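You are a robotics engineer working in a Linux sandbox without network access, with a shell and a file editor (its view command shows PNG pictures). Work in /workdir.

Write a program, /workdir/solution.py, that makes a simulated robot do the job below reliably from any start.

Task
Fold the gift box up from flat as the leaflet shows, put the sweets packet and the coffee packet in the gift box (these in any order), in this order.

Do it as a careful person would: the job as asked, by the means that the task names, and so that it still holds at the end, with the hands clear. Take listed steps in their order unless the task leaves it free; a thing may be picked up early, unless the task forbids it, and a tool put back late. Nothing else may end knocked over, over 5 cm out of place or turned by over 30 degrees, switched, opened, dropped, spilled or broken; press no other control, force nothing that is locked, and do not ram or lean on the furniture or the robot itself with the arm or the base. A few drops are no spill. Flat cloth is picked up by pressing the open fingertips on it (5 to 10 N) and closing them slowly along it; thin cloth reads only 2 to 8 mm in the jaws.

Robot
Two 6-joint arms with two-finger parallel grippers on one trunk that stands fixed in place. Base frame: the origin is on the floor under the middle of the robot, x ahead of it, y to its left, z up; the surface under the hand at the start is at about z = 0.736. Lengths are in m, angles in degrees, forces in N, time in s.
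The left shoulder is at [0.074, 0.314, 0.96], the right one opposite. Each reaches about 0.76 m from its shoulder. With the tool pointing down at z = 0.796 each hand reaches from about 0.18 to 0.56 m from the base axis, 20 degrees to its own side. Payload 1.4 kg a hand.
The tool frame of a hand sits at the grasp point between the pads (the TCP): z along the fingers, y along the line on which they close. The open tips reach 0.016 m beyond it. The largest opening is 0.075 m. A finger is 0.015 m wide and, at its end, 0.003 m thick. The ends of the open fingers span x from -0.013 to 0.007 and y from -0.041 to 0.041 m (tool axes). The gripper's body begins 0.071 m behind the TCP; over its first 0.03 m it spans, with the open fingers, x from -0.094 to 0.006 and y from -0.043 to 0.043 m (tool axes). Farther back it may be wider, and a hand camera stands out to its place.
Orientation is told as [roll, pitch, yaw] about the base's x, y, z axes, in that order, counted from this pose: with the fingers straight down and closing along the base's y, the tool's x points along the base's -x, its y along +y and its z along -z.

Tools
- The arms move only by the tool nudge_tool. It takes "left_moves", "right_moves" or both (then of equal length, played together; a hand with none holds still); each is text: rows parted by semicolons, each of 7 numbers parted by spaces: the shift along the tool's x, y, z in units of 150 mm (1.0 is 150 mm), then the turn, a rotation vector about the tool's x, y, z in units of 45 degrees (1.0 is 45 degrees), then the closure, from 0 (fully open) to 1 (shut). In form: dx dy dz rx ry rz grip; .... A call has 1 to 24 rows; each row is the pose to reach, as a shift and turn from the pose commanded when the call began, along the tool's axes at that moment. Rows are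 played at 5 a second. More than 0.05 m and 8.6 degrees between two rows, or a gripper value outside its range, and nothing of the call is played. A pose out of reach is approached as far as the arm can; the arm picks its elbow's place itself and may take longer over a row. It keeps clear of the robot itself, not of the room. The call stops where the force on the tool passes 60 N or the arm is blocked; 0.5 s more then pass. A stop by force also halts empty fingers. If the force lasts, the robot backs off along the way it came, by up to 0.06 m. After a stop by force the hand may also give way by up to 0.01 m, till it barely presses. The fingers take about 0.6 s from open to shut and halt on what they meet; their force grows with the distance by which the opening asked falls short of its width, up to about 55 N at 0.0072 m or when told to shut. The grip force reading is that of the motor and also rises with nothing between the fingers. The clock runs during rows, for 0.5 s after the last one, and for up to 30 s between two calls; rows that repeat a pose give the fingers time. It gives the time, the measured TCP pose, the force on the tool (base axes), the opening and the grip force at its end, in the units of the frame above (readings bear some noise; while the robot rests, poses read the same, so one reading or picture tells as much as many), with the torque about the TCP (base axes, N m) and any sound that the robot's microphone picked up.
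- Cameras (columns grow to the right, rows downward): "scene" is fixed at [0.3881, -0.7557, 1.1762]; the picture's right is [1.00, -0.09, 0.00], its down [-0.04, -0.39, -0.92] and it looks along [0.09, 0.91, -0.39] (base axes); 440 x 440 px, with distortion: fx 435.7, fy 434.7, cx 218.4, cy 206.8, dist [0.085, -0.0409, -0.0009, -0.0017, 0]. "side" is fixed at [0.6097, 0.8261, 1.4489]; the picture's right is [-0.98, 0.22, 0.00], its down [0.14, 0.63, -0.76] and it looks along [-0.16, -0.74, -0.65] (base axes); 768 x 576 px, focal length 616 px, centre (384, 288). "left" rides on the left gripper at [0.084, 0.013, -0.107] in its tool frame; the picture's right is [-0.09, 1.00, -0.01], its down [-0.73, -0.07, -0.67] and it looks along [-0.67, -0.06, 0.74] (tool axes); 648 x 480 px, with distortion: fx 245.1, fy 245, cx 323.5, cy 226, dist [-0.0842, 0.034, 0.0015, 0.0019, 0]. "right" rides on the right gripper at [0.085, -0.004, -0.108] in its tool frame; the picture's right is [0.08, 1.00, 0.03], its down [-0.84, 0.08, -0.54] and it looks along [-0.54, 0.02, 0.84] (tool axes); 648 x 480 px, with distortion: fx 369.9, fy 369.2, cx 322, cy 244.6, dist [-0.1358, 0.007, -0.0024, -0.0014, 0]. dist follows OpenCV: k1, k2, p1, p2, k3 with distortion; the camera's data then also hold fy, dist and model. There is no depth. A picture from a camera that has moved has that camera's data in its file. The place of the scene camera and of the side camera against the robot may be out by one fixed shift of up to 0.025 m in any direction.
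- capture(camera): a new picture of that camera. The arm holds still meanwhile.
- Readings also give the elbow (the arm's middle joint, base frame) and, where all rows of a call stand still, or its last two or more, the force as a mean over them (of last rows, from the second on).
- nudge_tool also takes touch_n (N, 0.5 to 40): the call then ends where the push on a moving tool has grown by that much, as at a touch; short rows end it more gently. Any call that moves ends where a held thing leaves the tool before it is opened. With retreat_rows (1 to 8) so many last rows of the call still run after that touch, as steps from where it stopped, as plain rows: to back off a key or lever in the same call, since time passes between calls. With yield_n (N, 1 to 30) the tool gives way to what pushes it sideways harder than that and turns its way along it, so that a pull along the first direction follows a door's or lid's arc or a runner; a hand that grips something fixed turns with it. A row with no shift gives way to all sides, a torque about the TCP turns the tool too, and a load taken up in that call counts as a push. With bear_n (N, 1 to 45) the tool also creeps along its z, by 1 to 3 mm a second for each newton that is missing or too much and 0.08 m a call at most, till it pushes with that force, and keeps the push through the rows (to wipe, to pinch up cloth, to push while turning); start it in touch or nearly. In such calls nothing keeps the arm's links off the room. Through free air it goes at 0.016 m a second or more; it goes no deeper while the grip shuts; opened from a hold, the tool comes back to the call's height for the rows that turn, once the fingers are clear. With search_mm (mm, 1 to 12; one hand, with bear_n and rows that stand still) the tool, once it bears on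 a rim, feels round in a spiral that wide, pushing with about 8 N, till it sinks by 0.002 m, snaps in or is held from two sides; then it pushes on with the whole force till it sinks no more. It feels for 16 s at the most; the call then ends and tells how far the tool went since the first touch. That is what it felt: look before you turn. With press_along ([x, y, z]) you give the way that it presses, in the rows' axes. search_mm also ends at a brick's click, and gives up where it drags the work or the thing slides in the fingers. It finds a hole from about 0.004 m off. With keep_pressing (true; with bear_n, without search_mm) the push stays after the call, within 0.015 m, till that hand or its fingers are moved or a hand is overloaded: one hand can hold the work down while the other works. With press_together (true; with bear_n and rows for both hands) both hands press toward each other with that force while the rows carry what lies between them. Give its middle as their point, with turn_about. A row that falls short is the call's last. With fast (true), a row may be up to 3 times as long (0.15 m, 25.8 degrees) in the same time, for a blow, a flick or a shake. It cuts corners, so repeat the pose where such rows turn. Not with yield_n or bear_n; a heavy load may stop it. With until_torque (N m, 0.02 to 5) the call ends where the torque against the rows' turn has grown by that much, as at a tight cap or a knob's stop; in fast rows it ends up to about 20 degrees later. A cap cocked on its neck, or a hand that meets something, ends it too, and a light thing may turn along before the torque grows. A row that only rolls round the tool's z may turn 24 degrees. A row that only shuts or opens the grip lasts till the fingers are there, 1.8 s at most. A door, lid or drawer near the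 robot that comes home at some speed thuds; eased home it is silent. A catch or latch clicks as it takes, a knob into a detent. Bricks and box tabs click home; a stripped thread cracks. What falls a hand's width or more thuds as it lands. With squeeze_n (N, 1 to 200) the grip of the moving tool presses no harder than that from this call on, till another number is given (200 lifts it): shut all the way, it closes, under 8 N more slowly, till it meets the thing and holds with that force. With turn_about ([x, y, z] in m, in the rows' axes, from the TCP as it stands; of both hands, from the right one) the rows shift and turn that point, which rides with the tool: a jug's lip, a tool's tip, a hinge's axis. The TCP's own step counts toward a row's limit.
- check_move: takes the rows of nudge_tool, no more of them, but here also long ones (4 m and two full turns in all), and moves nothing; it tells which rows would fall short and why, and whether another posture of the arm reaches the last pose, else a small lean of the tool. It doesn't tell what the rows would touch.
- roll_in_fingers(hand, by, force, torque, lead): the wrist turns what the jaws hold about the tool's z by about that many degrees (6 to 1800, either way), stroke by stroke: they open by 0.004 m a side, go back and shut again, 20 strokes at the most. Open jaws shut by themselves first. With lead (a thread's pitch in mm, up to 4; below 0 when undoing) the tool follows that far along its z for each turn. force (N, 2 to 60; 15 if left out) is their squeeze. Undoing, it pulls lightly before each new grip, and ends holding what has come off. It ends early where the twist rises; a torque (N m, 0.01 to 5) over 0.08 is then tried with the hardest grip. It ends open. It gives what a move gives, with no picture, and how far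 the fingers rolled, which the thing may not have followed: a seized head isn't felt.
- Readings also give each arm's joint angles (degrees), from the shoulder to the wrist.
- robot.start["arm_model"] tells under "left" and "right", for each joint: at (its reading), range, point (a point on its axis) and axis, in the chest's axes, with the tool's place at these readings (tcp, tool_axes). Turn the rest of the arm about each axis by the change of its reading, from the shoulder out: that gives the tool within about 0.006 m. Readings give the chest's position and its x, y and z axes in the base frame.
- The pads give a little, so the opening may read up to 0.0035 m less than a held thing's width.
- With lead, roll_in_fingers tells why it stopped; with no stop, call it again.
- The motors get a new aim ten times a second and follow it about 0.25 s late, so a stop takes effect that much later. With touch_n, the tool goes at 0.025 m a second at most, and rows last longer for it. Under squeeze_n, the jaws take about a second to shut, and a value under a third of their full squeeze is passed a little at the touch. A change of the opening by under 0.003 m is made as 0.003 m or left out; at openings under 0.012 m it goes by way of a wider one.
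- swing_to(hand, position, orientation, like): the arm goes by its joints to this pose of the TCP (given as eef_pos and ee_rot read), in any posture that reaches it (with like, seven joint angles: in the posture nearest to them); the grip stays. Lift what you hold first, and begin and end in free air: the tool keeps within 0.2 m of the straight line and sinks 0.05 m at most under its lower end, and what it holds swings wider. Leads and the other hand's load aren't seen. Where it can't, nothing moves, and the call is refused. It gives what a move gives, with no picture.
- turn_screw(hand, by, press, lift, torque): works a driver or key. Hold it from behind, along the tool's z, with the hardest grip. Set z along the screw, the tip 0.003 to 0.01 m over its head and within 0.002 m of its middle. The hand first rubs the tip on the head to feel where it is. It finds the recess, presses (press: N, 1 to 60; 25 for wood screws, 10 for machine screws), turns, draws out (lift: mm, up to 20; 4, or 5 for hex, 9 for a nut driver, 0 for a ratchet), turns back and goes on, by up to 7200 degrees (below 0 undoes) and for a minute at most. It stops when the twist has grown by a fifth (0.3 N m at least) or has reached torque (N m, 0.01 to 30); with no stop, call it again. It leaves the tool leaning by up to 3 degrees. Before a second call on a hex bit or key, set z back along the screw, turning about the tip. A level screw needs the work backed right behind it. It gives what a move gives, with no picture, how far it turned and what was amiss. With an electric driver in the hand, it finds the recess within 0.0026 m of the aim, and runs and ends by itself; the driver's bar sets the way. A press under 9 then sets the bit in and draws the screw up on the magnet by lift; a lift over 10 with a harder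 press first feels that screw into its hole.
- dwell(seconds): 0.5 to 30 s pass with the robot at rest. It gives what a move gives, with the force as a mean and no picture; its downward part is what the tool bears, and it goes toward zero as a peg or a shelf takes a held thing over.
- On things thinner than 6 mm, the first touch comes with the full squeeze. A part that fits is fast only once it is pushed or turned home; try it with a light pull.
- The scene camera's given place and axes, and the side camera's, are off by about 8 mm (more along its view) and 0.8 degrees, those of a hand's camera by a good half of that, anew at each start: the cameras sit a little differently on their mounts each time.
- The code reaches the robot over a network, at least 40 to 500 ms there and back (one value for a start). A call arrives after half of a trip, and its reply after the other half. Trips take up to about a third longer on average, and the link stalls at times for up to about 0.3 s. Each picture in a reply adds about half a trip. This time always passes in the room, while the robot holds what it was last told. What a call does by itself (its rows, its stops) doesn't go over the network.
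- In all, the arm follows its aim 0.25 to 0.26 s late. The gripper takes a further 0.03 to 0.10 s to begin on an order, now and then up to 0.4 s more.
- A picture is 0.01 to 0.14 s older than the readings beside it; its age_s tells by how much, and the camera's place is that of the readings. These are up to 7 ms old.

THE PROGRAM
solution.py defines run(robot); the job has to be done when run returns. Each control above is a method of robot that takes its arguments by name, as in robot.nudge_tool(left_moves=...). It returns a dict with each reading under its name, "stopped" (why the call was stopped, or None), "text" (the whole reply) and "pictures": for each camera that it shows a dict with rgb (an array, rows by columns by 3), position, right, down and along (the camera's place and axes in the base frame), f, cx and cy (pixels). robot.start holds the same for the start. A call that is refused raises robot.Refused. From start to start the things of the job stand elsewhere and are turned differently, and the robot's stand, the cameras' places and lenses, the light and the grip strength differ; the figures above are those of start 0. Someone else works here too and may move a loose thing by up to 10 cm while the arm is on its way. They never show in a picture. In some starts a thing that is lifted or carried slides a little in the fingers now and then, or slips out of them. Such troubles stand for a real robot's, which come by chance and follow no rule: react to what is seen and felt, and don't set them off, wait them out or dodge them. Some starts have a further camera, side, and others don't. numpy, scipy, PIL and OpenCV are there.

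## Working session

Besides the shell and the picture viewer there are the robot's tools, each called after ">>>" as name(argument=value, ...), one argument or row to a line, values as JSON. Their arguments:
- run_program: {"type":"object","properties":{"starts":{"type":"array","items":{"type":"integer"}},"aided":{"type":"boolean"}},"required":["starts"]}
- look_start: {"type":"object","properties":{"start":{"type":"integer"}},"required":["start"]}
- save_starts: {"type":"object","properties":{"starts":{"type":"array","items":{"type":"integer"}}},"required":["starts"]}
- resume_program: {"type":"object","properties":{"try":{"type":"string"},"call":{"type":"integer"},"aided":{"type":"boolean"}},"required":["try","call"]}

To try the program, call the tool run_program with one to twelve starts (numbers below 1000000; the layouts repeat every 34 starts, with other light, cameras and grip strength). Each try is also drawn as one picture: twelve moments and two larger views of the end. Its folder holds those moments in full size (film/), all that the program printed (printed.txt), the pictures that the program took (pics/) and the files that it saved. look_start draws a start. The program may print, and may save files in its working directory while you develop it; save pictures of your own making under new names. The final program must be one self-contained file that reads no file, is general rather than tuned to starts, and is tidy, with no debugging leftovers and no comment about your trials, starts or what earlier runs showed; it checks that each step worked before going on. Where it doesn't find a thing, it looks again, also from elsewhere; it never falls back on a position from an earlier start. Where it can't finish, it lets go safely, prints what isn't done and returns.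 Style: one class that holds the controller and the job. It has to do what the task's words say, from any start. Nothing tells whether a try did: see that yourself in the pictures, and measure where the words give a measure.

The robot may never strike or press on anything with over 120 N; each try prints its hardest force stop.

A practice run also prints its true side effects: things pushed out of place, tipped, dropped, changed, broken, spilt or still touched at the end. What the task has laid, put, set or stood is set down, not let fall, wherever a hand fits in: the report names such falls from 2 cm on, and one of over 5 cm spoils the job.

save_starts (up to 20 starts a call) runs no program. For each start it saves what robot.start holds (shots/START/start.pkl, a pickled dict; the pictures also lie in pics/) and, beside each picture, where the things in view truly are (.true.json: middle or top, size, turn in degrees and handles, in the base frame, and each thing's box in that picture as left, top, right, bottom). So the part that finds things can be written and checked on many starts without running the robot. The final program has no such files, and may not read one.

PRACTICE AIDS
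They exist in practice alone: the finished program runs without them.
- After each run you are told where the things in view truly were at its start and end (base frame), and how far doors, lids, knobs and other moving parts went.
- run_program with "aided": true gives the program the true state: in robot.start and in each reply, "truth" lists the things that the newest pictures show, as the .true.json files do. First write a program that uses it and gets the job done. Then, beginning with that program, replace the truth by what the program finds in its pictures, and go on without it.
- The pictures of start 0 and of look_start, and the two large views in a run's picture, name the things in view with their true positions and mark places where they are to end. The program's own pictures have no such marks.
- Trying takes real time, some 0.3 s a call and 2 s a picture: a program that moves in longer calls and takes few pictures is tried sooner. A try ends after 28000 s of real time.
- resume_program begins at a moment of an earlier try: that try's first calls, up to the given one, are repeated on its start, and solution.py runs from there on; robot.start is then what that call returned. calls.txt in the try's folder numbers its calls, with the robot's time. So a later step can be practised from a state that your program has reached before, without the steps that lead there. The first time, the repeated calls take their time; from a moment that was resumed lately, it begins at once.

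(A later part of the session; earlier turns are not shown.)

```bash
cd /workdir && cat src/f_job.py && cat runs/147_start196/calls.txt | cut -c1-160 | tail -90
```

```text
    # ---------------------------------------------------------------- the job

    def let_go(self):
        """Opens both hands and takes them up and apart, whatever they were doing.

        A carried packet is lowered first, and the hand that holds the box goes last.
        """
        order = sorted(SIDES, key=lambda side: side not in self.free_sides())
        carrying = self.carried is not None
        self.holder = self.carried = None
        for side in order * 2:
            tool = self.tool(side)
            tip, turn = carry(tool, TIP), tool[:3, :3]
            if carrying and self.squeeze(side) > 1.5:
                tip[2] = self.table() + 9
            opening, missing = min(OPEN, self.width(side) + 24), self.table() + 95 - tip[2]
            above = tip + missing * Z
            if missing > 15:
                try:
                    self.move(side, key(tip, turn), *[key(tip, turn, opening)] * 4, key(above, turn),
                              key(above + 50 * side * Y * (side * tip[1] < 250), turn), step=15, squeeze_n=200)
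                except RuntimeError as trouble:
                    print(f"While letting go: {trouble}")
        for side in SIDES:
            self.synchronise(side)
        for crease in filter(lambda name: name[0] in ("wall", "ear") and self.angle(*name) > 20, PANELS):
            self.doubt([crease], [self.angle(*crease)], range(0, 130, 3))

    def achieve(self, goal, done, action, tries=4):
        """Repeats an action until its goal is seen to be reached."""
        for _ in range(tries):
            if done():
                return
            try:
                action()
            except RuntimeError as trouble:
                print(f"Setback with {goal}: {trouble}")
                self.let_go()
                self.look_round()
        if not done():
            raise RuntimeError(f"{goal} did not succeed")

    def prepare(self):
        self.calibrate()
        self.look_round()
        self.note_table_edge()

    def make_room(self):
        for name in PACKETS:
            self.achieve(f"putting the {name} aside",
                         lambda: self.distance_aside(name, self.station()) >= self.clear_of_work(),
                         lambda: self.put_aside(name, self.pick_up(name)))
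        self.look()

    def raise_walls(self):
        self.achieve("raising the long walls", lambda: all(map(self.stands, WALLS)), self.raise_wall, 30)
        self.achieve("creasing the near wall", lambda: self.angle("wall", NEAR) > 80, lambda: self.push_wall_over(NEAR))

    def fold_ears(self, *sides):
        for wall, side in ((FAR, LEFT), (NEAR, LEFT), (NEAR, RIGHT), (FAR, RIGHT)):
            if side in (sides or SIDES):
                self.achieve(f"folding the {WALL_NAME[wall]} {SIDE_NAME[side]} ear",
                             lambda: self.angle("ear", wall, side) > 72, lambda: self.fold_ear(wall, side))

    def fold_ends(self):
        for side in (RIGHT, LEFT):
            self.clicks = 0
            self.achieve(f"locking the {SIDE_NAME[side]} end", lambda: side in self.locked, lambda: self.lock_end(side))
        self.release()

    def pack_packets(self):
        self.achieve("packing the packets", lambda: len(self.packed) == len(PACKETS),
                     lambda: self.pack(next(name for name in PACKETS if name not in self.packed)), 10)

    def work(self):
        steps = [self.prepare, self.make_room, self.raise_walls, self.fold_ears, self.fold_ends, self.pack_packets]
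        try:
            while steps:
                steps[0]()
                steps.pop(0)
            print("The box is folded and both packets are in it.")
        except RuntimeError as trouble:
            self.let_go()
            print(f"Stopped: {trouble}. Not done: " + ", ".join(step.__name__.replace("_", " ") for step in steps))


def run(robot):
    GiftBoxPacker(robot).work()
295 438.0 s nudge_tool
296 442.4 s nudge_tool
297 444.6 s nudge_tool
298 445.8 s nudge_tool
299 446.9 s nudge_tool
300 448.3 s nudge_tool
301 451.2 s nudge_tool
302 451.3 s capture
303 451.5 s capture
304 451.7 s capture
305 451.9 s capture
306 456.0 s nudge_tool
307 458.9 s nudge_tool
308 460.7 s nudge_tool
309 462.7 s nudge_tool
310 464.7 s nudge_tool
311 466.3 s nudge_tool
312 468.3 s nudge_tool
313 473.8 s nudge_tool
314 478.2 s nudge_tool
315 480.4 s nudge_tool
316 481.7 s nudge_tool
317 482.7 s nudge_tool
318 484.1 s nudge_tool
319 487.0 s nudge_tool
320 487.1 s capture
321 487.2 s capture
322 487.4 s capture
323 487.6 s capture
324 490.9 s nudge_tool
325 492.1 s nudge_tool
326 493.8 s nudge_tool
327 496.0 s nudge_tool
328 497.6 s nudge_tool
329 499.0 s nudge_tool
330 500.9 s nudge_tool
331 500.9 s capture
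332 501.1 s capture
333 501.3 s capture
334 505.1 s nudge_tool
335 506.4 s nudge_tool
336 509.6 s nudge_tool
337 511.2 s nudge_tool
338 512.7 s nudge_tool
339 516.5 s nudge_tool
340 518.8 s nudge_tool
341 519.9 s nudge_tool
342 521.7 s nudge_tool
343 521.8 s capture
344 522.0 s capture
345 522.2 s capture
346 526.6 s nudge_tool
347 527.8 s nudge_tool
348 530.9 s nudge_tool
349 532.5 s nudge_tool
350 534.0 s nudge_tool
351 537.8 s nudge_tool
352 540.1 s nudge_tool
353 541.1 s nudge_tool
354 543.0 s nudge_tool
355 543.1 s capture
356 543.2 s capture
357 543.4 s capture
358 548.1 s nudge_tool
359 549.3 s nudge_tool
360 552.3 s nudge_tool
361 554.0 s nudge_tool
362 555.4 s nudge_tool
363 559.2 s nudge_tool
364 561.5 s nudge_tool
365 562.5 s nudge_tool
366 564.3 s nudge_tool
367 564.4 s capture
368 564.6 s capture
369 564.8 s capture
370 569.3 s nudge_tool
371 570.5 s nudge_tool
372 573.6 s nudge_tool
373 575.3 s nudge_tool
374 576.7 s nudge_tool
375 580.5 s nudge_tool
376 582.8 s nudge_tool
377 583.8 s nudge_tool
378 585.6 s nudge_tool
379 585.7 s capture
380 585.9 s capture
381 586.1 s capture
382 591.7 s nudge_tool
383 592.5 s swing_to
384 593.4 s swing_to
```

View /workdir/runs/147_start196/film.png

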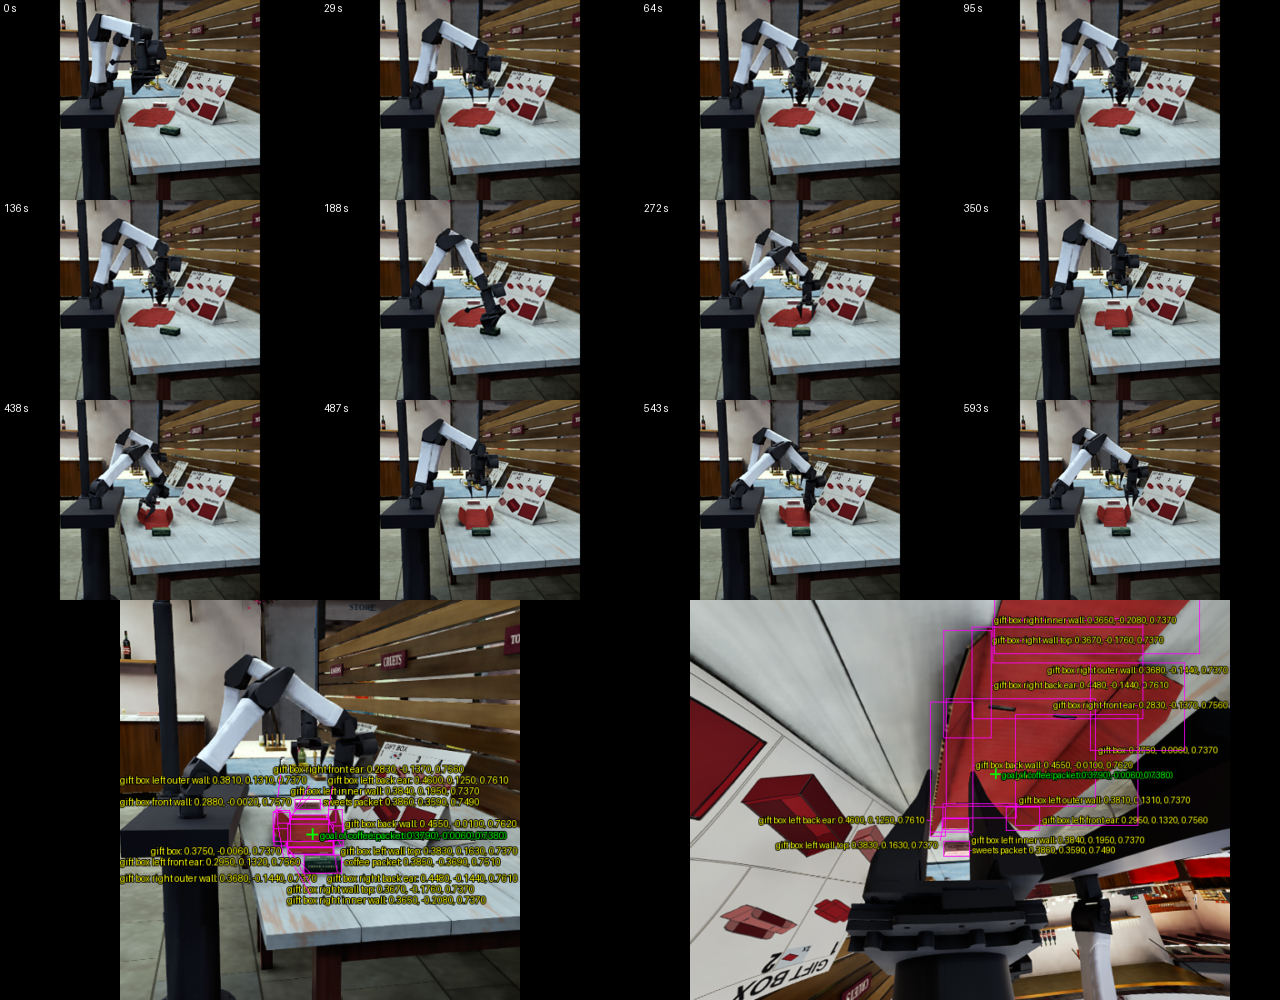

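```bash
cd /workdir && ls runs/147_start196/pics | grep png | tail -32 && cat dev/pp.py && cat dev/exp.py && cat dev/cfg.py && cat dev/devrun.py
```

```text
285_right.png
301_scene.png
302_side.png
303_left.png
304_right.png
320_scene.png
321_side.png
322_left.png
323_right.png
339_scene.png
340_side.png
341_left.png
342_right.png
358_scene.png
359_side.png
360_left.png
361_right.png
369_scene.png
370_side.png
371_left.png
381_scene.png
382_side.png
383_left.png
393_scene.png
394_side.png
395_left.png
405_scene.png
406_side.png
407_left.png
417_scene.png
418_side.png
419_left.png
"""pp.py COLS RUN:n RUN:n ... montage of pics"""
import sys,cv2,glob,numpy as np
n=int(sys.argv[1]); T=[]
for a in sys.argv[2:]:
    run,k=a.split(':')
    for j in k.split(','):
        f=glob.glob(f'/workdir/runs/{run}/pics/{int(j):03d}_*.png')[0]; im=cv2.resize(cv2.imread(f),(1600//n,1200//n),interpolation=cv2.INTER_AREA); cv2.putText(im,f.split('/')[-1],(4,16),0,0.55,(0,255,255),2); T.append(im)
T+=[T[0]*0]*(-len(T)%n); cv2.imwrite('/workdir/tmp/m.png',np.vstack([np.hstack(T[i:i+n]) for i in range(0,len(T),n)]))
from prog import *
import cfg
def pry(s,side,wall,S=13,F=13,F0=0,top=29,tilt=2,p2=43,y=45,tag='',S2=None,dr=2,stop=14,p1=32,Fp=0,gap=0,dF=0,hold=3):
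    A=lambda:s.true_angles()['wall',wall]
    M=lambda:f"m{(s.true_place()+s.err-s.place())[0]:.0f}"
    G=lambda:f"g{s.read(side,'grasp_force'):.0f}"
    def C():
        force,torque=(s.read(side,n)@s.read_pose(side)[:3,:3] for n in('force','wrist_torque'))
        return side*wall*(1000*torque-np.cross(TIP,force))[0]/min(force[2],-10)
    base=across(side,0)
    def be(gap, lean, push, press, opening=OPEN):
        return s.at((wall * (125 + gap), side * y, 0), rot(wall * lean * Y) @ base, opening, (-wall * push, 0, -press), fingertip(side * wall, opening))
    landed=be(6,6,0,3)
    s.travel({side: raised(landed, 30)})
    s.move(side, raised(landed,10), step=10, free=True)
    s.move(side, landed, be(-3,6,2,3), step=4, hold=1)
    o=f'{SIDE_NAME[side][0]}{wall} {tag}: {M()} a{A():.1f}'
    s.move(side, changed(be(gap, tilt, Fp, p1), point=TIP), step=4, force_step=6,hold=1); o+=f' c{C():.0f}'
    s.move(side, s.aim(side,opening=45,force=be(0,0,F0,p1).force), hold=hold, squeeze_n=S); w=s.width(side)
    o+=f" {M()} w{w:.0f}c{C():.0f}{G()} |"
    rolls = [s.at((wall*(124-w),side*y,CARD),rot(-wall*roll*Y)@base,45,force=(-wall*(F+dF*roll),0,-p2),point=fingertip(-side*wall,w)) for roll in np.arange(0, top+.1, dr)]
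    for i in range(len(rolls)):
        s.move(side,rolls[i],**({'squeeze_n':S2} if S2 and i>0 else {}))
        o+=f" {s.width(side):.0f}:{A():.0f}{G()}"
        if s.width(side)<50 or A()>stop: break
    o+=' '+M()
    s.move(side,raised(rolls[i//2], 0), turn_step=5)
    s.move(side,raised(s.aim(side), 3), force_step=8)
    s.grip(side, OPEN,squeeze_n=200); s.rise(side,35)
    s.state[SLOT['box']]=s.true_place()+s.err
    s.log(o+f" rest{A():.1f}")
def variants(s):
    side,wall=RIGHT,NEAR
    s.stand_aside(-side)
    for v in cfg.V:
        if v=='swap': side=-side; s.stand_aside(-side); continue
        pry(s,side,wall,tag=v,**eval(f'dict({v})'))

def crush(s):
    s.prepare()
    type(s).grip=lambda s,side,o,**k: None
    for name in PACKETS:
        side=s.pick_up(name); H=SIDE_NAME[side]; W=s.th[name+' packet']['size'][1]*1e3; o=[]; z0=s.th[name+' packet']['centre'][2]
        def go(w,n=2,**k):
            r=s.reading=s.robot.nudge_tool(**{H+'_moves':";".join([f"0 0 0 0 0 0 {1-w/75:.5f}"]*n)},**k); s.arms[side].opening=w
            if r['stopped']: o.append('STOP')
            if 'crack' in r['text']: o.append('CRACK'+st()); raise KeyError
        g=lambda:float(s.read(side,'grasp_force'))
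        st=lambda:f"{W-s.width(side):.1f}@{g():.1f}"
        p=s.packets[name].copy()
        try:
            go(W+11); n=0
            for i in range(12):
                go(s.width(side)-3,squeeze_n=2); a=s.width(side)-3; go(a)
                o.append(f"{W-a:.1f}>"+st() if g()>0.4 else f"{W-s.width(side):.1f}")
                if g()>1:
                    n+=1
                    try:
                        s.bring(name,side,[(p,16),(p+(0,side*45,0),16),(p,16)]); s.robot.capture(camera=H); t=s.th[name+' packet']
                        o.append(f"[z{(t['centre'][2]-z0)*1e3:.0f} t{t['tilt']} {st()}]")
                        s.bring(name,side,[(p,-1)],step=5,hold=1)
                    except RuntimeError as e: o.append('ERR'); s.move(side,s.grasp(side,p))
                if n>=3: break
                go(a+5)
            for sq in [5,8,12,16,20,25,30,40]: go(75); o.append(f's{sq}'); go(0,3,squeeze_n=sq); o.append(st())
        except KeyError: pass
        s.log('RAMP',name,W,*o)
        try: go(75,squeeze_n=200)
        except KeyError: pass
        s.arms[side].opening=OPEN; s.carried=None; s.rise(side,90)

def gentle(s):
    s.prepare()
    for name in PACKETS:
        for i in range(3):
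            try:
                s.firmness[name]=(2.9,3.8,3.8)[i]
                side=s.pick_up(name); H=SIDE_NAME[side]; p=s.packets[name].copy(); z0=s.th[name+' packet']['centre'][2]; o=f"{s.th[name+' packet']['size'][1]*1e3-s.width(side):.1f}@{s.squeeze(side)}"
                s.bring(name,side,[(p,10),(p+(0,side*60,0),10),(p+(0,side*60,0),78),(p,78)]); s.robot.capture(camera=H); t=s.th[name+' packet']
                s.log('LIFT',name,o,f"z{(t['centre'][2]-z0)*1e3:.0f} t{t['tilt']} g{s.squeeze(side)}")
                s.bring(name,side,[(p,12)],step=12)
                if i<2: s.set_down(name,side,p,0); s.look_under_hand(name,side)
                else: s.bring(name,side,[(p,-2)],step=5); s.let_go()
            except RuntimeError as e: s.log('LIFT',name,e); s.let_go(); s.look_round()

def asks(s):
    side=LEFT; real=s.robot._r; seen=[]
    class P:
        Refused=real.Refused
        def nudge_tool(_,**k): seen.append(k); return real.nudge_tool(**k)
    s.robot._r=P()
    def raw(a,n,fmt="0 0 0 0 0 0 %.5f"):
        s.reading=s.robot.nudge_tool(left_moves=';'.join([fmt%(1-a/75)]*n),squeeze_n=1); s.arms[side].opening=a
    ways={'move':lambda a:s.move(side,s.aim(side,opening=a),hold=2,squeeze_n=1),'raw3':lambda a:raw(a,3),'raw1':lambda a:raw(a,1)}
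    for n,f in ways.items():
        for seq in (-3,-1.1),(-2.6,-1.1),(-2.2,-1.6),(-3,-1.6):
            o=[]
            for rep in range(4):
                f(s.width(side)+round(70-s.width(side))); d=[]
                for c in seq: w=s.width(side); f(w+c); d.append(f'{w-s.width(side):.1f}')
                o.append('/'.join(d))
            s.log('ASK',n,seq,*o)
        s.log('ASK',seen[-1])

I=lambda v:str(np.round(v).astype(int).tolist()).replace(' ','')
def hidden(s):
    s.let_go()
    try: s.put_aside('coffee',s.pick_up('coffee')); s.log('ASIDE',s.th['coffee packet']['centre'])
    except RuntimeError as e: s.log('ASIDE',e); s.let_go(); s.look_round()
    tipped(s,False)

def tipped(s,prep=True):
    if prep:
        s.prepare()
        for name in PACKETS: s.put_aside(name,s.pick_up(name))
    g=s.grasp
    for name,off in (('sweets',22),('sweets',-25),('coffee',25),('coffee',-25)):
        def shifted(side,place):
            w=g(side,place); return w and changed(w,pose=pose(off*rot(place[2]*Z)@X)@w.pose)
        s.grasp=shifted
        def st(): s.robot.capture(camera=H); t=s.th[name+' packet']; return f"z{(t['centre'][2]-z0)*1e3:.0f} t{t['tilt']} g{s.squeeze(side)} lag{I(s.lag(side))}"
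        try:
            side=s.pick_up(name); H=SIDE_NAME[side]; p=s.packets[name].copy(); z0=s.th[name+' packet']['centre'][2]
            s.bring(name,side,[(p,10),(p,100)],hold=4); o=[st()]
            s.bring(name,side,[(p,12)],step=12); o+=[st()]
            n=s.note; s.note=lambda tag,side:(n(tag,side),o.append(st()) if tag=='set down' else 0)
            s.set_down(name,side,p,0); del s.note; s.log('TIP',name,off,' | '.join(o+[st()])); s.look_under_hand(name,side)
        except RuntimeError as e: s.log('TIP',name,e); s.__dict__.pop('note',0); s.let_go(); s.look_round()

def adopt(s,side=LEFT):
    old=s.read_joints(-side); s.reading=s.robot.start; arm=s.arms[-side]; d=s.read_joints(-side)-old; arm.goal=arm.goal+d; arm.motors=arm.motors+d
    s.take_up_reading(side); s.arms[side].opening=OPEN; s.synchronise(side); s.clicks=0; s.doubt_end(side); s.look()
def popped(s):
    adopt(s); s.keep('adopted'); s.press_end_home(LEFT)
    for _ in range(2):
        if s.stays_rolled(LEFT): break
        s.keep('reroll'); s.roll_end_over(LEFT)
    s.keep('end')
def reroll(s):
    seat=s.seat_tabs; s.seat_tabs=lambda side:s.grip(side,60)
    for _ in range(3):
        s.keep('reroll'); s.roll_end_over(LEFT)
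    del s.seat_tabs; s.keep('end')
def relock(s):
    s.achieve('locking',lambda:LEFT in s.locked,lambda:s.lock_end(LEFT),2); s.keep('end')
def plunge(s,side=LEFT):
    for w in (26,20,20):
        s.keep('plunge'); s.hold(-side,FAR,-side*50); s.doubt_end(side)
        s.travel({side: s.at_end(side, 185, 100, 45, 60)})
        s.move(side, s.at_end(side, 180, 22, 45, 60), free=True)
        s.push(side,s.at_end(side, 140, 28, 45, 60), s.at_end(side, END_CREASE, 42, 40, 48, (-3, 0)),step=10); s.note('ahead',side)
        for k in ((END_CREASE,53,38,w+5,(-3,0)),(END_CREASE,46,30,w+3,(-3,-5)),(109,35,20,w+1,(-2,-6)),(110,26,10,w,(-1,-5)),(111,16,0,w,(0,-3))):
            s.push(side,s.at_end(side,*k),step=4,turn_step=3,hold=3); s.note('pl',side)
        s.push(side,s.at_end(side, 114, 14, 0, 36, (0, -3)), step=4, hold=2); s.note('deep',side); s.grip(side,60); s.look()
    s.keep('end')
def plunge2(s,side=LEFT):
    for w in (26,26,26):
        s.keep('plunge'); s.hold(-side,FAR,-side*50); s.doubt_end(side)
        s.travel({side: s.at_end(side, 185, 100, 45, 60)})
        s.move(side, s.at_end(side, 180, 22, 45, 60), free=True)
        s.push(side,s.at_end(side, 140, 28, 45, 60), s.at_end(side, END_CREASE, 42, 40, 48, (-3, 0)),step=10); s.note('ahead',side)
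        s.push(side,*(s.at_end(side,*k) for k in ((END_CREASE,50,38,33,(-3,0)),(109,35,20,28,(-2,-5)),(111,20,0,28,(0,-3)))),step=4,turn_step=3,hold=3); s.note('pl',side)
        s.push(side,s.at_end(side, 114, 14, 0, 36, (0, -3)), step=4, hold=6); s.note('deep',side); s.grip(side,60); s.look()
    relock(s)
def carrytest(s,side=RIGHT,name='coffee'):
    old={h:s.read_joints(h) for h in SIDES}; s.reading=s.robot.start
    for h in SIDES: arm=s.arms[h]; d=s.read_joints(h)-old[h]; arm.goal=arm.goal+d; arm.motors=arm.motors+d
    H=SIDE_NAME[side]
    def st(tag):
        s.robot.capture(camera=H); t=s.th[name+' packet']; P=pose(np.array(t['centre'])*1e3,rot(t['yaw']*Z)); T=inverse(P)@s.tool(side)
        s.log(tag,t['centre'],t['yaw'],t['tilt'],t['size'],'tip',I(carry(T,TIP)),'y',T[:3,1].round(2),s.width(side),s.squeeze(side))
    s.log(s.reading['text'][-700:]); st('start')
    for _ in range(3): s.reading=s.robot.dwell(seconds=2); st('dwell')
def repack(s):
    s.reading=s.robot.start; s.carried=None
    for h in SIDES: s.take_up_reading(h); s.arms[h].opening=OPEN; s.synchronise(h)
    s.look_round(); s.pack_packets()
def folded(s):
    s.reading=s.robot.start
    for h in SIDES: s.note_locked(h); s.take_up_reading(h)
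    s.assume('box',(392,0,0),(50,50,20)); s.err=np.zeros(3)
def repack2(s):
    folded(s); repack(s)
def tipped(s):
    folded(s); s.arms[LEFT].opening=s.width(LEFT); s.carried=key(9*Z,facing(0,20)).pose; s.packets['sweets']=np.array([392.,190,0])
    s.note(f"cover {s.cover_in_jaws('sweets',LEFT):.2f}",LEFT); s.robot.capture(camera='side')
    try: s.lay_flat('sweets',LEFT,80)
    except RuntimeError as e: s.log(e)
    s.let_go(); s.look_round(); s.pack_packets()
NOSIDE=lambda n:False
TRUTH=False
STOP=None
SNAP=()
EXP=None
GO_ON=False
DEC=1
POS='sweets'
"""logging / resuming subclass"""
import sys,os,pickle,copy,time,glob,importlib,traceback,builtins
sys.path.insert(0,'/workdir/dev')
import prog
from prog import *
import cfg
I=lambda v:str(np.round(v).astype(int).tolist()).replace(' ','')
ORDER=[('wall',-1),('wall',1)]+[c for s in SIDES for c in(('ear',-1,s),('ear',1,s),('outer',s),('top',s),('inner',s))]
def fmt(a):
    g=lambda i,j:','.join('-' if a.get(c) is None else f'{a[c]:.{cfg.DEC if c[0] in ("outer","top","inner") and a[c]>30 else 0}f}' for c in ORDER[i:j]).replace('-0','0')
    return f"W[{g(0,2)}] L[{g(2,4)}|{g(4,7)}] R[{g(7,9)}|{g(9,12)}]".replace('|0,0,0','').replace(' L[0,0]','').replace(' R[0,0]','')
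class Spy:
    def __init__(s,robot,dev): s._r=robot; s._d=dev; s.start=robot.start; s.Refused=robot.Refused
    def __getattr__(s,n):
        def f(**k):
            r=getattr(s._r,n)(**k); s._d.heard(r); return r
        return f
class Dev(GiftBoxPacker):
    def __init__(s,robot):
        s.f=open('log.txt','a'); s.th={}; s.names={}; s.fresh=set(); s.stage=0; s.nlook=0; s.t0=time.time(); s.states=[]
        prog.print=lambda *a:s.log('PRINT',*a)
        if robot.start['time']>0.05:
            S=pickle.load(open('/workdir/tmp/state.pkl','rb')); s.carried=None; s.upright=dict.fromkeys(PACKETS,False); s.slips=dict.fromkeys(SIDES,0); s.__dict__.update(S); s.robot=Spy(robot,s); s.views=[]; s.log('resumed',S['reading']['time'],robot.start['time'])
        else:
            super().__init__(Spy(robot,s))
        n=int(os.getcwd().rsplit('start',1)[1]) if 'start' in os.getcwd() else 0
        if cfg.NOSIDE(n): s.fixed_cameras=['scene']
        s.log('cams',s.fixed_cameras); s.heard(robot.start)
    def log(s,*a): print(*a,file=s.f); s.f.flush()
    def heard(s,r):
        if 'truth' in r:
            s.fresh={t['name'] for t in r['truth']}; s.th.update({t['name']:t for t in r['truth']})
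        for l in r['text'].split('\n'):
            if not l.startswith(('left_','right_','chest','time','left joints','right joints','taken','stops so far')): s.log('   !!',l[:200])
    def true_place(s):
        t=s.th['gift box']; y0=s.place()[2]; y=t['yaw']-90; a,c='gift box left outer wall','gift box right outer wall'
        if a in s.fresh and c in s.fresh:
            d=np.array(s.th[a]['pivot'])-s.th[c]['pivot']; y=np.degrees(np.arctan2(d[1],d[0]))-90
        return np.array([t['centre'][0]*1e3,t['centre'][1]*1e3,(y-y0+90)%180-90+y0])
    def true_angles(s):
        B=inverse(s.on_table(s.true_place())); o={}
        for n,t in s.th.items():
            if 'now' not in t: continue
            if n in s.fresh:
                x,y=(int(v) for v in np.sign(carry(B,np.array(t['pivot'])*1e3)[:2]))
                s.names[n]=('ear',x,y) if 'ear' in n else ('outer',y) if 'outer' in n else ('top',y) if 'top' in n else ('inner',y) if 'inner' in n else ('wall',x)
            if n in s.names: o[s.names[n]]=t['now']
        return o
    def note(s,tag,side):
        if tag=='stride':
            s.strides=getattr(s,'strides',[])+[f"{s.width(side):.1f}"+(f"@{s.squeeze(side):.1f}" if s.squeeze(side)>0.5 else '')]; return
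        if tag=='gripped': s.log('ALL',*s.strides); s.log('STRIDES',len(s.strides),*s.strides[-7:],'W',[t['size'][1] for n,t in sorted(s.th.items()) if 'packet' in n]); s.strides=[]
        if tag in('tilt','pre'):
            force,torque=(s.read(side,n)@s.read_pose(side)[:3,:3] for n in('force','wrist_torque'))
            wall=np.sign(carry(inverse(s.on_table(s.place()))@s.tool(side),TIP)[0])
            tag+=f" c{side*wall*(1000*torque-np.cross(TIP,force))[0]/min(force[2],-10):.0f}"
        s.keep(tag,False); o=f"  {len(s.states)-1}[{tag}] {s.reading['time']:.0f}s "; B=s.on_table(s.place())
        if 'gift box' in s.th: o+=f"m{I(s.true_place()+s.err-s.place())}"+(f" tilt{s.th['gift box']['tilt']}" if s.th['gift box']['tilt'] else '')+' '+fmt(s.true_angles())
        if s.carried is not None or tag=='gripped': o=o.split(' m[')[0]+' '+' '.join(f"{n[0]}{I(np.array(t['centre'])*1e3-s.table()*Z)}t{t['tilt']}" for n,t in s.th.items() if 'packet' in n)
        s.log(o+f" |{SIDE_NAME[side][0]} {I(carry(inverse(B)@s.tool(side),s.arms[side].point))} lag{I(s.lag(side))} F{I(s.read(side,'force'))} w{s.width(side):.0f} g{s.read(side,'grasp_force'):.1f}")
        if tag in cfg.SNAP: s.robot.capture(camera=s.fixed_cameras[-1])
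    def view(s,name,picture):
        v=super().view(name,picture); v.pic={**picture,'rgb':cv2.imencode('.png',picture['rgb'])[1]}
        v.arm=copy.deepcopy(s.arms.get(name)); return v
    def snapshot(s):
        d={k:v for k,v in vars(s).items() if k not in('robot','f','views','states','t0','grasp','note','seat_tabs')}; d['reading']={k:v for k,v in s.reading.items() if k!='pictures'}; return copy.deepcopy(d)
    def record(s,kind,views,args,snap):
        s.nlook+=1; pickle.dump(dict(kind=kind,snap=snap,args=args,pics=[(v.name,v.pic,v.arm) for v in views]),open(f'look{s.nlook:03d}.pkl','wb'))
    def locate_box(s,*a,**k):
        s.record('box',s.views,(a,k),s.snapshot()); q=super().locate_box(*a,**k); o=f"look{s.nlook} {s.reading['time']:.0f}s q{q:.2f} {I(s.place())} {fmt({c:s.angle(*c) for c in ORDER})}"
        if 'gift box' in s.th:
            s.err=s.place()-s.true_place(); T=s.true_angles(); o+=f" err{I(s.err)} z{s.table()-s.th['gift box']['foot_top_z'][0]*1e3:.0f}"
            if max([abs(s.angle(*c)-v) for c,v in T.items()]+[0])>4: o+=' TRUE '+fmt(T)
            if cfg.TRUTH:
                for c,v in T.items(): s.state[SLOT[c]]=v
                q=1
        s.log(o); return q
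    def perr(s,name):
        t=s.th.get(name+' packet')
        if not t: return ''
        d=s.packets[name]-[t['centre'][0]*1e3,t['centre'][1]*1e3,t['yaw']]; d[2]=(d[2]+90)%180-90; return f'err{I(d)}'+(f" tilt{t['tilt']}" if t['tilt'] else '')
    def locate_packet(s,name,views,*a):
        s.record('packet',views,(name,a),s.snapshot()); o=super().locate_packet(name,views,*a); s.scores=getattr(s,'scores',[])[-2:]+[round(o[1]/len(views),2)]; return o
    def find_packet(s,name,**k): super().find_packet(name,**k); s.log(f'find{s.nlook}',name,I(s.packets[name]),s.scores,s.perr(name))
    def look_under_hand(s,name,side):
        o=super().look_under_hand(name,side); s.log(f'under{s.nlook}',name,I(s.packets[name]),s.scores[-1],s.perr(name)); return o
    def note_table_edge(s): super().note_table_edge(); s.log('edge',round(s.table_edge),'offsets',*[s.offsets(h).round(1) for h in SIDES],*[I(s.state[SLOT['mount',h]][:3]) for h in SIDES])
    def keep(s,goal,say=True):
        f=open('states.pkl','ab'); pickle.dump(s.snapshot(),f); f.close(); s.states.append(goal)
        if say: s.log(f'== {len(s.states)-1} {goal}')
    def achieve(s,goal,done,action,*a):
        def act():
            s.keep(goal)
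            if s.states.count(goal)>(16 if 'rais' in goal or 'packing' in goal else 2 if 'roll' in goal else 4): raise KeyError('dev limit')
            action()
        return super().achieve(goal,done,act,*a)
    def work(s):
        names=['prepare','make_room','raise_walls','fold_ears','fold_ends','pack_packets']
        try:
            if cfg.EXP:
                import exp; getattr(exp,cfg.EXP)(s)
                if not cfg.GO_ON: return
            while s.stage<len(names):
                getattr(s,names[s.stage])(); s.stage+=1
                if names[s.stage-1]==cfg.STOP: s.keep('end'); break
            s.log('DONE')
        except RuntimeError as e: s.log('GAVE UP',e); s.let_go()
        except KeyError as e: s.log('GAVE UP',e)
        except Exception: s.log(traceback.format_exc()[-900:])
        s.log(f"time {s.reading['time']:.0f} real {time.time()-s.t0:.0f} cpu {time.process_time():.0f}")
```

```bash
cd /workdir && cat src/a_base.py src/b_arms.py
```

```text
"""Folds the flat gift box up and puts the sweets packet and the coffee packet into it.

Lengths are in mm, angles in degrees and forces in N. The box frame lies on the table under the
middle of the box's floor: x runs across the box away from the robot, y along it to the left.
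A side (of the box, and the hand that works there) is LEFT or RIGHT, a long wall is NEAR or FAR.
"""
import re
from itertools import product
from types import SimpleNamespace

import cv2
import numpy as np
from scipy.spatial.transform import Rotation

LEFT, RIGHT = SIDES = 1, -1
NEAR, FAR = WALLS = -1, 1
SIDE_NAME = {LEFT: "left", RIGHT: "right"}
WALL_NAME = {NEAR: "near", FAR: "far"}
X, Y, Z = np.eye(3)
RAD = np.pi / 180

# The arms: what each joint yields to a load, and how far it trails its aim by friction.
MOVING_JOINTS = [0, 1, 3, 4, 5, 6]
STIFFNESS = np.array([80, 80, 80, 20, 10, 10]) * 1000 * RAD ** 2
TRAIL_UP = np.array([0.42, 1.0, 0.95, 1.3, 1.22, 1.0])
TRAIL_DOWN = -np.array([0.42, 1.65, 1.05, 1.5, 1.25, 1.1])
LARGEST_LEAD = 165, 32
FOREARM_OFFSET = 60
OPEN, JAW_STRIDE = 75, 3
TIP = 16 * Z
TIP_CORNERS = np.array([(5.5, -39.5, 14.5), (5.5, 39.5, 14.5)])
TABLE_HEIGHT = 736

# The blank: where its creases lie, and how far its flaps reach.
CARD = 3
WALL_CREASE, WALL_HEIGHT = 66.5, 58.5
EAR_CREASE = 104.8
END_CREASE, END_HEIGHT, END_TOP = 108.3, 58, 6.7

# Ways to pry a flat wall up, taken in turn after each slip: how far outside its edge the finger lands,
# how far the hand tilts toward that finger, and the effort, from 0 for ordinary card to 1 for stiff, slippery card.
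PRIES = (6, 2.2, 0), (9, 1.7, 0.3), (6, 1.5, 1), (9, 0.8, 1), (6, 2.8, 0.6), (8, 1.2, 0.9)

# The packets: their sizes, how hard they are held, and how much higher up when they stand on end.
PACKETS = {"sweets": (95, 50, 30), "coffee": (86, 48, 34)}
LIGHT_GRIP, FIRMER_GRIP = 3.8, 4.5
UPRIGHT_GRIP = 55


def sin(angle):
    return np.sin(angle * RAD)


def cos(angle):
    return np.cos(angle * RAD)


def tan(angle):
    return np.tan(angle * RAD)


def length(vectors):
    return np.linalg.norm(vectors, axis=-1)


def unit(vectors):
    return vectors / (length(vectors)[..., None] + 1e-12)


def rot(vector):
    """The matrix of a turn about a vector, by as many degrees as it is long."""
    return cv2.Rodrigues(np.asarray(vector, float) * RAD)[0]


def rot_vector(turn):
    return Rotation.from_matrix(turn).as_rotvec(degrees=True)


def pose(place, turn=np.eye(3)):
    frame = np.eye(4)
    frame[:3, :3], frame[:3, 3] = turn, place
    return frame


def pose_from_axes(metres, axes):
    left, _, right = np.linalg.svd(np.transpose(axes))
    return pose(np.multiply(metres, 1000), left @ right)


def inverse(frame):
    return pose(-frame[:3, :3].T @ frame[:3, 3], frame[:3, :3].T)


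def carry(frame, points):
    return np.asarray(points) @ frame[:3, :3].T + frame[:3, 3]


def hinged(point, vector):
    """The motion of a turn about a line through a point."""
    turn = rot(vector)
    return pose(point - turn @ point, turn)


def difference(first, second):
    """Shift and turn from one pose to another, in the axes of the first."""
    change = inverse(first) @ second
    return change[:3, 3], rot_vector(change[:3, :3])


def between(first, second, share):
    shift, turn = difference(first, second)
    return first @ pose(shift * share, rot(turn * share))


def slide_twists(axes):
    return np.hstack([axes, np.zeros_like(axes)])


def turn_twists(points, axes):
    return np.hstack([np.cross(points, axes), axes]) * RAD


def wrenches(points, forces):
    """Forces at points, in the form whose product with a twist is the work done along it."""
    return np.hstack([forces, np.cross(points, forces)])


def facing(yaw, pitch=0):
    """A tool orientation: fingers down, then pitched away from the hand's camera."""
    return rot(yaw * Z) @ rot(-pitch * Y) @ np.diag([-1.0, 1, -1])


def across(side, pitch=20):
    """The orientation in which a hand's jaws close across the box, its camera on its own side."""
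    return facing(-side * 90, pitch)


def fingertip(finger, opening):
    return TIP + finger * opening / 2 * Y


def key(place, turn, opening=None, force=(0, 0, 0), point=TIP):
    """A way point: a point of the tool at a place, where it pushes with a force."""
    return SimpleNamespace(pose=pose(place - turn @ point, turn), opening=opening,
                           force=np.array(force, float), point=point)


def changed(original, **changes):
    return SimpleNamespace(**{**vars(original), **changes})


def raised(way_point, height, **changes):
    """A way point moved straight up, without its push."""
    return changed(way_point, pose=pose(height * Z) @ way_point.pose, force=0 * Z, **changes)


def packet_points(name, upright=False, count=2):
    """A lattice of points from corner to corner of a packet that lies flat, or stands on its end."""
    lattice = np.array(list(product(*np.linspace((-0.5, -0.5, 0), (0.5, 0.5, 1), count).T)))
    return lattice * (PACKETS[name][::-1] if upright else PACKETS[name])


def blank_panels():
    """The panels of the flat blank, each with its outline and the crease to its parent."""
    panels = {}

    def add(name, parent, point, axis, outline, mirror):
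        corners = cv2.convexHull(np.float32(outline) * np.float32(mirror))[:, 0]
        panels[name] = SimpleNamespace(
            parent=parent, point=point + CARD / 2 * Z, axis=axis,
            corners=np.c_[corners, np.full(len(corners), CARD / 2)],
            creases=panels[parent].creases + [name] if parent else [])

    def strip(start, end, half_width, end_half_width):
        return [(-half_width, start), (half_width, start), (end_half_width, end), (-end_half_width, end)]

    add("floor", None, 0 * Z, Z, strip(-END_CREASE, END_CREASE, WALL_CREASE, WALL_CREASE), (1, 1))
    for wall in WALLS:
        outline = list(product((WALL_CREASE, WALL_CREASE + WALL_HEIGHT), (-105.5, 105.5)))
        add(("wall", wall), "floor", wall * WALL_CREASE * X, -wall * Y, outline, (wall, 1))
        for side in SIDES:
            outline = [(70, 105), (123, 105), (120.5, 144), (107, 168), (70, 168)]
            add(("ear", wall, side), ("wall", wall), side * EAR_CREASE * Y, side * X, outline, (wall, side))
    for side in SIDES:
        parent, start = "floor", END_CREASE
        for part, size, widths in (("outer", END_HEIGHT, (67.5, 67.5)), ("top", END_TOP, (64, 64)),
                                   ("inner", 57.5, (64, 61.5))):
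            add((part, side), parent, side * start * Y, side * X, strip(start, start + size, *widths), (1, side))
            parent, start = (part, side), start + size
    return panels


def rim_points(panels, spacing=7):
    """Points along the rims of all panels, with their directions and whether the card is cut there."""
    rows = []
    for index, (name, panel) in enumerate(panels.items()):
        creases = [other for other in panels.values() if other is panel or other.parent == name]
        for start, end in zip(panel.corners, np.roll(panel.corners, -1, axis=0)):
            count = int(length(end - start) / spacing)
            cut = all(length(np.cross((start + end) / 2 - crease.point, crease.axis)) > 2 for crease in creases)
            rows += [(start + (end - start) * (i + 0.5) / count, unit(end - start), index, cut)
                     for i in range(count)]
    place, along, panel, cut = map(np.array, zip(*rows))
    return SimpleNamespace(place=place, along=along, panel=panel, cut=cut)


def estimate_layout(panels):
    """Where each estimated quantity lies in the state vector, and how uncertain it is at first."""
    spreads = {"box": [100, 100, 30], "table": [8]}
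    spreads.update({name: [0.3] for name, panel in panels.items() if panel.parent})
    for side in SIDES:
        spreads["mount", side] = [3.5, 3.5, 6] + [0.45] * 3
        spreads["offsets", side] = [0.8, 0.8, 1.2, 2.2, 2, 2]
        spreads["play", side] = [0.22, 0.18, 0.22, 0.3, 0.3, 0.3]
    for camera in ("scene", "side"):
        spreads["mount", camera] = [16] * 3 + [0.8] * 3
    ends = np.cumsum([len(spread) for spread in spreads.values()])
    slots = {name: np.arange(end - len(spread), end) for (name, spread), end in zip(spreads.items(), ends)}
    return slots, np.concatenate(list(spreads.values()))


PANELS = blank_panels()
CREASES = list(PANELS)[1:]
RIM = rim_points(PANELS)
SLOT, FIRST_SPREAD = estimate_layout(PANELS)


def project(view, camera, points):
    """The pixels of points for a camera frame; points out of the lens's field land far outside."""
    x, y, depth = np.moveaxis(carry(inverse(camera), points), -1, 0)
    x, y = x / np.maximum(depth, 1), y / np.maximum(depth, 1)
    k1, k2, p1, p2, k3 = view.distortion
    r2 = x * x + y * y
    gain = 1 + k1 * r2 + k2 * r2 ** 2 + k3 * r2 ** 3
    bent = np.stack([x * gain + 2 * p1 * x * y + p2 * (r2 + 2 * x * x),
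                     y * gain + 2 * p2 * x * y + p1 * (r2 + 2 * y * y)], axis=-1)
    in_field = (depth > 10) & (r2 < 3.5) & (1 + 3 * k1 * r2 + 5 * k2 * r2 ** 2 > 0.15)
    return np.where(in_field[..., None], view.centre + view.focal * bent, -1000)


def sample(image, pixels):
    """The values of an image on a two-dimensional array of pixels; zero outside it."""
    return cv2.remap(np.asarray(image, np.float32), pixels.astype(np.float32), None, cv2.INTER_LINEAR)


def disc(radius):
    return cv2.getStructuringElement(cv2.MORPH_ELLIPSE, (2 * int(radius) + 1,) * 2)


class GiftBoxPacker:
    """The controller of both arms, the estimate of what lies where, and the job."""

    def __init__(self, robot):
        self.robot = robot
        self.reading = robot.start
        self.arms = {side: self.describe_arm(side) for side in SIDES}
        self.fixed_cameras = [name for name in ("scene", "side") if name in robot.start["pictures"]]
        self.state = np.zeros(len(FIRST_SPREAD))
        self.state[SLOT["table"]] = TABLE_HEIGHT
        self.covariance = np.diag(FIRST_SPREAD ** 2)
        self.whites = {}
        self.doubts = {}
        self.views = []
        self.packets = {}
        self.upright = dict.fromkeys(PACKETS, False)
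        self.table_edge = None
        self.holder = None
        self.anchor = None
        self.slips = dict.fromkeys(SIDES, 0)
        self.firmness = dict.fromkeys(PACKETS, LIGHT_GRIP)
        self.carried = None
        self.packed = set()
        self.clicks = 0
        self.locked = set()
        for side in SIDES:
            self.take_up_reading(side)

    # ---------------------------------------------------------------- kinematics

    def describe_arm(self, side):
        model = self.robot.start["arm_model"][SIDE_NAME[side]]
        picture = self.robot.start["pictures"][SIDE_NAME[side]]
        chest = np.array(self.robot.start["chest position"])
        angles, limits, points, axes = (np.array(model[name], float)[MOVING_JOINTS]
                                        for name in ("at", "range", "point", "axis"))
        camera = pose_from_axes(picture["position"], [picture[name] for name in ("right", "down", "along")])
        return SimpleNamespace(angles=angles, limits=limits.T, points=(points + chest) * 1000, axes=unit(axes),
                               tool=pose_from_axes(model["tcp"] + chest, model["tool_axes"]),
                               camera=inverse(self.read_pose(side)) @ camera,
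                               bias=np.zeros(6), trail=np.zeros(6), opening=OPEN)

    def skeleton(self, side, joints):
        """The tool pose at these joint angles, and a point and the axis of each joint."""
        arm = self.arms[side]
        frame, points, axes = np.eye(4), [], []
        for point, axis, angle in zip(arm.points, arm.axes, joints - arm.angles):
            points.append(carry(frame, point))
            axes.append(frame[:3, :3] @ axis)
            frame = frame @ hinged(point, axis * angle)
        return frame @ arm.tool, points, axes

    def forward(self, side, joints):
        """The tool pose at these joint angles, and the twist of each joint."""
        tool, points, axes = self.skeleton(side, joints)
        return tool, turn_twists(points, axes)

    def backward(self, side, goal, joints, margin=3):
        """The joint angles near the given ones that come closest to a pose, and by how much they miss."""
        low, high = self.arms[side].limits + np.outer((1, -1), (1, 1, 4, 1, 1, 1)) * margin
        joints = np.clip(joints, low, high)
        for _ in range(40):
            tool, twists = self.forward(side, joints)
            error = np.r_[goal[:3, 3] - tool[:3, 3], rot_vector(goal[:3, :3] @ tool[:3, :3].T)]
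            slope = np.hstack([twists[:, :3] + np.cross(twists[:, 3:], tool[:3, 3]), twists[:, 3:] / RAD])
            damping = 5e-4 * (1 + length(error) ** 1.5) * np.eye(6)
            step = np.linalg.solve(slope @ slope.T + damping, slope @ error)
            slope[(joints <= low) & (step < 0) | (joints >= high) & (step > 0)] = 0
            step = np.linalg.solve(slope @ slope.T + damping, slope @ error)
            if np.abs(step).max() < 0.002:
                break
            joints = np.clip(joints + step * min(1, 23 / np.abs(step).max()), low, high)
        return joints, length(error)

    def posture(self, side, goal):
        """Like backward, from the postures in which the arm works over the table."""
        options = []
        for wrist in (0, -90, 90):
            options.append(self.backward(side, goal, np.array([-side * 25, 50, 50, 30, 90, wrist])))
            if options[-1][1] < 0.2:
                break
        return min(options, key=lambda option: option[1])

    def reaches(self, side, *way_points):
        return all(self.posture(side, way_point.pose)[1] < 1 for way_point in way_points)

    def leaning(self, side, turn, places, point=TIP):
        """An orientation, leant outward by as little as lets the hand reach all these places."""
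        outward = unit((places[0] - self.arms[side].points[0]) * (1, 1, 0))
        for lean in range(0, 61, 6):
            leant = rot(lean * np.cross(outward, Z)) @ turn
            if self.reaches(side, *(key(place + 12 * outward, leant, point=point) for place in places)):
                return leant
        raise RuntimeError(f"the {SIDE_NAME[side]} hand does not reach that far")

    def read(self, side, quantity):
        return np.array(self.reading[f"{SIDE_NAME[side]}_{quantity}"], float)

    def read_pose(self, side):
        turn = Rotation.from_euler("xyz", self.read(side, "ee_rot"), degrees=True).as_matrix()
        return pose(self.read(side, "eef_pos") * 1000, turn @ facing(0))

    def read_joints(self, side):
        return self.backward(side, self.read_pose(side), self.read(side, "joint angles")[MOVING_JOINTS], 0)[0]

    def width(self, side):
        return float(self.read(side, "width")) * 1000

    def squeeze(self, side):
        return float(self.read(side, "grasp_force"))

    def offsets(self, side):
        """What has to be added to an arm's joint readings to give the true angles."""
        return self.state[SLOT["offsets", side]]

    def tool(self, side):
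        """Where the tool truly is."""
        return self.forward(side, self.read_joints(side) + self.offsets(side))[0]

    def aim(self, side, **changes):
        """The way point that a hand was last sent to."""
        arm = self.arms[side]
        last = SimpleNamespace(pose=self.forward(side, arm.goal + self.offsets(side))[0],
                               opening=arm.opening, force=arm.force, point=arm.point)
        return changed(last, **changes)

    def last_order(self, side):
        return self.aim(side, pose=self.forward(side, self.arms[side].motors)[0])

    def lag(self, side):
        return carry(self.aim(side).pose, TIP) - carry(self.tool(side), TIP)

    # ---------------------------------------------------------------- motion

    def take_up_reading(self, side):
        """Goes on from where an arm is, when it is not known how far its last order was played."""
        arm = self.arms[side]
        arm.goal = self.read_joints(side)
        arm.motors = arm.goal + arm.bias + 0.7 * arm.trail
        arm.push, arm.force, arm.point = np.zeros(6), 0 * Z, TIP

    def plan(self, side, way_points):
        """Motor aims that lead the joints by their friction and by what the wanted push bends them."""
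        arm = changed(self.arms[side])
        reached = self.read_joints(side) + arm.push
        arm.trail = np.clip(arm.motors - arm.bias - reached, TRAIL_DOWN, TRAIL_UP)
        orders = [self.last_order(side)]
        for way_point in way_points:
            joints, miss = self.backward(side, way_point.pose, arm.goal + self.offsets(side))
            if miss > 20:
                raise RuntimeError(f"a pose is out of the {SIDE_NAME[side]} arm's reach")
            tool, twists = self.forward(side, joints)
            arm.goal = joints - self.offsets(side)
            arm.opening, arm.force, arm.point = way_point.opening, way_point.force, way_point.point
            arm.push = twists @ wrenches(carry(tool, arm.point), arm.force) / STIFFNESS
            arm.push /= max(1, *length(difference(tool, self.forward(side, joints + arm.push)[0])) / LARGEST_LEAD)
            travel = arm.goal + arm.push - reached
            moving = np.abs(travel) > 0.08
            arm.trail = np.where(moving, np.where(travel > 0, TRAIL_UP, TRAIL_DOWN), arm.trail)
            reached = reached + travel * moving
            arm.motors = np.clip(arm.goal + arm.push + arm.trail + arm.bias, *(arm.limits + [[0.6], [-0.6]]))
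            orders.append(changed(way_point, pose=self.forward(side, arm.motors)[0]))
        return arm, orders

    @staticmethod
    def subdivide(paths, step, turn_step, force_step):
        """Cuts the legs of both hands' paths into equally many short pieces."""
        pieces = {side: [] for side in paths}
        for leg in range(max(map(len, paths.values())) - 1):
            legs = {side: (path + path[-1:] * (leg + 2))[leg:leg + 2] for side, path in paths.items()}
            count = max(np.max(length([*difference(start.pose, end.pose), end.force - start.force])
                               / (step, turn_step, force_step)) for start, end in legs.values())
            for (side, (start, end)), share in product(legs.items(), np.linspace(0, 1, int(count) + 2)[1:]):
                pieces[side].append(SimpleNamespace(
                    pose=between(start.pose, end.pose, share),
                    **{name: (1 - share) * getattr(start, name) + share * getattr(end, name)
                       for name in ("opening", "force", "point")}))
        return pieces

    def move_both(self, paths, step=25, turn_step=6, force_step=4, hold=0, free=False, **options):
        """Leads the hands through their way points; a free move teaches what the joints fall short by."""
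        whole = {side: [self.aim(side)] for side in paths}
        for side, path in paths.items():
            for way_point in path:
                kept = way_point.opening is None
                whole[side].append(changed(way_point, opening=whole[side][-1].opening) if kept else way_point)
        before = {side: self.read_joints(side) for side in paths}
        plans = {side: self.plan(side, pieces)
                 for side, pieces in self.subdivide(whole, step, turn_step, force_step).items()}
        self.arms.update({side: arm for side, (arm, _) in plans.items()})
        self.play({side: orders + orders[-1:] * hold for side, (_, orders) in plans.items()}, options)
        for side in paths if free else ():
            arm, joints = self.arms[side], self.read_joints(side)
            arm.bias = arm.bias + 0.7 * np.clip(arm.goal - joints, -1.7, 1.7) * (np.abs(joints - before[side]) > 0.3)

    def play(self, orders, options):
        """Sends motor aims to the robot, the first of each hand being the one that it holds now."""
        rows = {side: orders[side][:1] + pieces for side, pieces in self.subdivide(orders, 48, 8.3, np.inf).items()}
        while max(map(len, rows.values())) > 1:
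            moves = {f"{SIDE_NAME[side]}_moves": "; ".join(self.row_text(path[0], row) for row in path[1:25])
                     for side, path in rows.items()}
            try:
                self.reading = self.listen(self.robot.nudge_tool(**moves, **options))
                trouble = "would meet" in self.reading["text"] and "the robot is in its own way"
            except self.robot.Refused as refusal:
                trouble = f"a move was refused: {refusal}"
            if trouble:
                for side in rows:
                    self.take_up_reading(side)
                raise RuntimeError(trouble)
            if self.reading["stopped"]:
                self.handle_stop(rows)
                break
            rows = {side: path[24:] for side, path in rows.items()}

    def handle_stop(self, rows):
        """A stop takes both arms' aims back. If a flap has merely come off a finger, they are sent again."""
        lost_touch = re.search(r"row (\d+).*left the tool", self.reading["stopped"])
        if not lost_touch or self.carried is not None:
            for side in SIDES:
                self.take_up_reading(side)
                self.arms[side].motors = self.arms[side].goal
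            raise RuntimeError(self.reading["stopped"])
        rest = {side: [self.last_order(side)] for side in SIDES}
        rest.update({side: path[min(int(lost_touch[1]), len(path) - 1):] for side, path in rows.items()})
        self.play({side: [changed(path[0], pose=self.read_pose(side)), *path] for side, path in rest.items()}, {})

    def listen(self, reply):
        self.clicks += reply["text"].partition("heard:")[2].partition("\n")[0].count("click")
        return reply

    @staticmethod
    def row_text(origin, order):
        shift, turn = difference(origin.pose, order.pose)
        numbers = *(shift / 150), *(turn / 45), np.clip(1 - order.opening / OPEN, 0, 1)
        return " ".join(f"{number:.5f}" for number in numbers)

    def move(self, side, *way_points, **options):
        self.move_both({side: way_points}, **options)

    def travel(self, goals):
        """Through free air: the fingertips go straight, the wrists turn as their joints allow."""
        paths = {}
        for side, goal in goals.items():
            joints = self.arms[side].goal + self.offsets(side), self.posture(side, goal.pose)[0]
            tips = carry(self.aim(side).pose, TIP), carry(goal.pose, TIP)
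            paths[side] = [key(tip, self.forward(side, angles)[0][:3, :3], goal.opening)
                           for tip, angles in zip(np.linspace(*tips, 6)[1:-1], np.linspace(*joints, 6)[1:-1])]
            paths[side].append(goal)
        self.move_both(paths, step=40, turn_step=8, hold=1, squeeze_n=200)

    def grip(self, side, opening, **options):
        """Opens or shuts the jaws, and waits until they have come to rest."""
        for _ in range(8):
            before = self.width(side)
            self.move(side, self.aim(side, opening=opening), hold=2, **options)
            if min(abs(self.width(side) - before), abs(self.width(side) - opening)) < 1.5:
                break

    def creep_jaws(self, side, opening):
        """Moves the jaws slowly while the arm stands quite still, and tells how hard they then squeeze."""
        self.arms[side].opening = opening
        self.play({side: [self.last_order(side)] * 4}, {"squeeze_n": 1})
        return self.squeeze(side)

    def rise(self, side, height, **changes):
        """Takes the fingertips straight up to a height over the table, if they are lower."""
        missing = self.table() + height - carry(self.aim(side).pose, TIP)[2]
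        self.move(side, raised(self.aim(side), max(missing, 0), **changes))

    def synchronise(self, side):
        """Gives an arm in free air an absolute aim, which the later relative moves count from."""
        arm = self.arms[side]
        joints = self.read_joints(side)
        goal = self.forward(side, joints)[0]
        angles = Rotation.from_matrix(goal[:3, :3] @ facing(0)).as_euler("xyz", degrees=True)
        try:
            self.reading = self.listen(self.robot.swing_to(
                hand=SIDE_NAME[side], position=(goal[:3, 3] / 1000).tolist(), orientation=angles.tolist()))
        except self.robot.Refused:
            return
        arm.goal, arm.motors, arm.bias = joints, joints, np.zeros(6)
```

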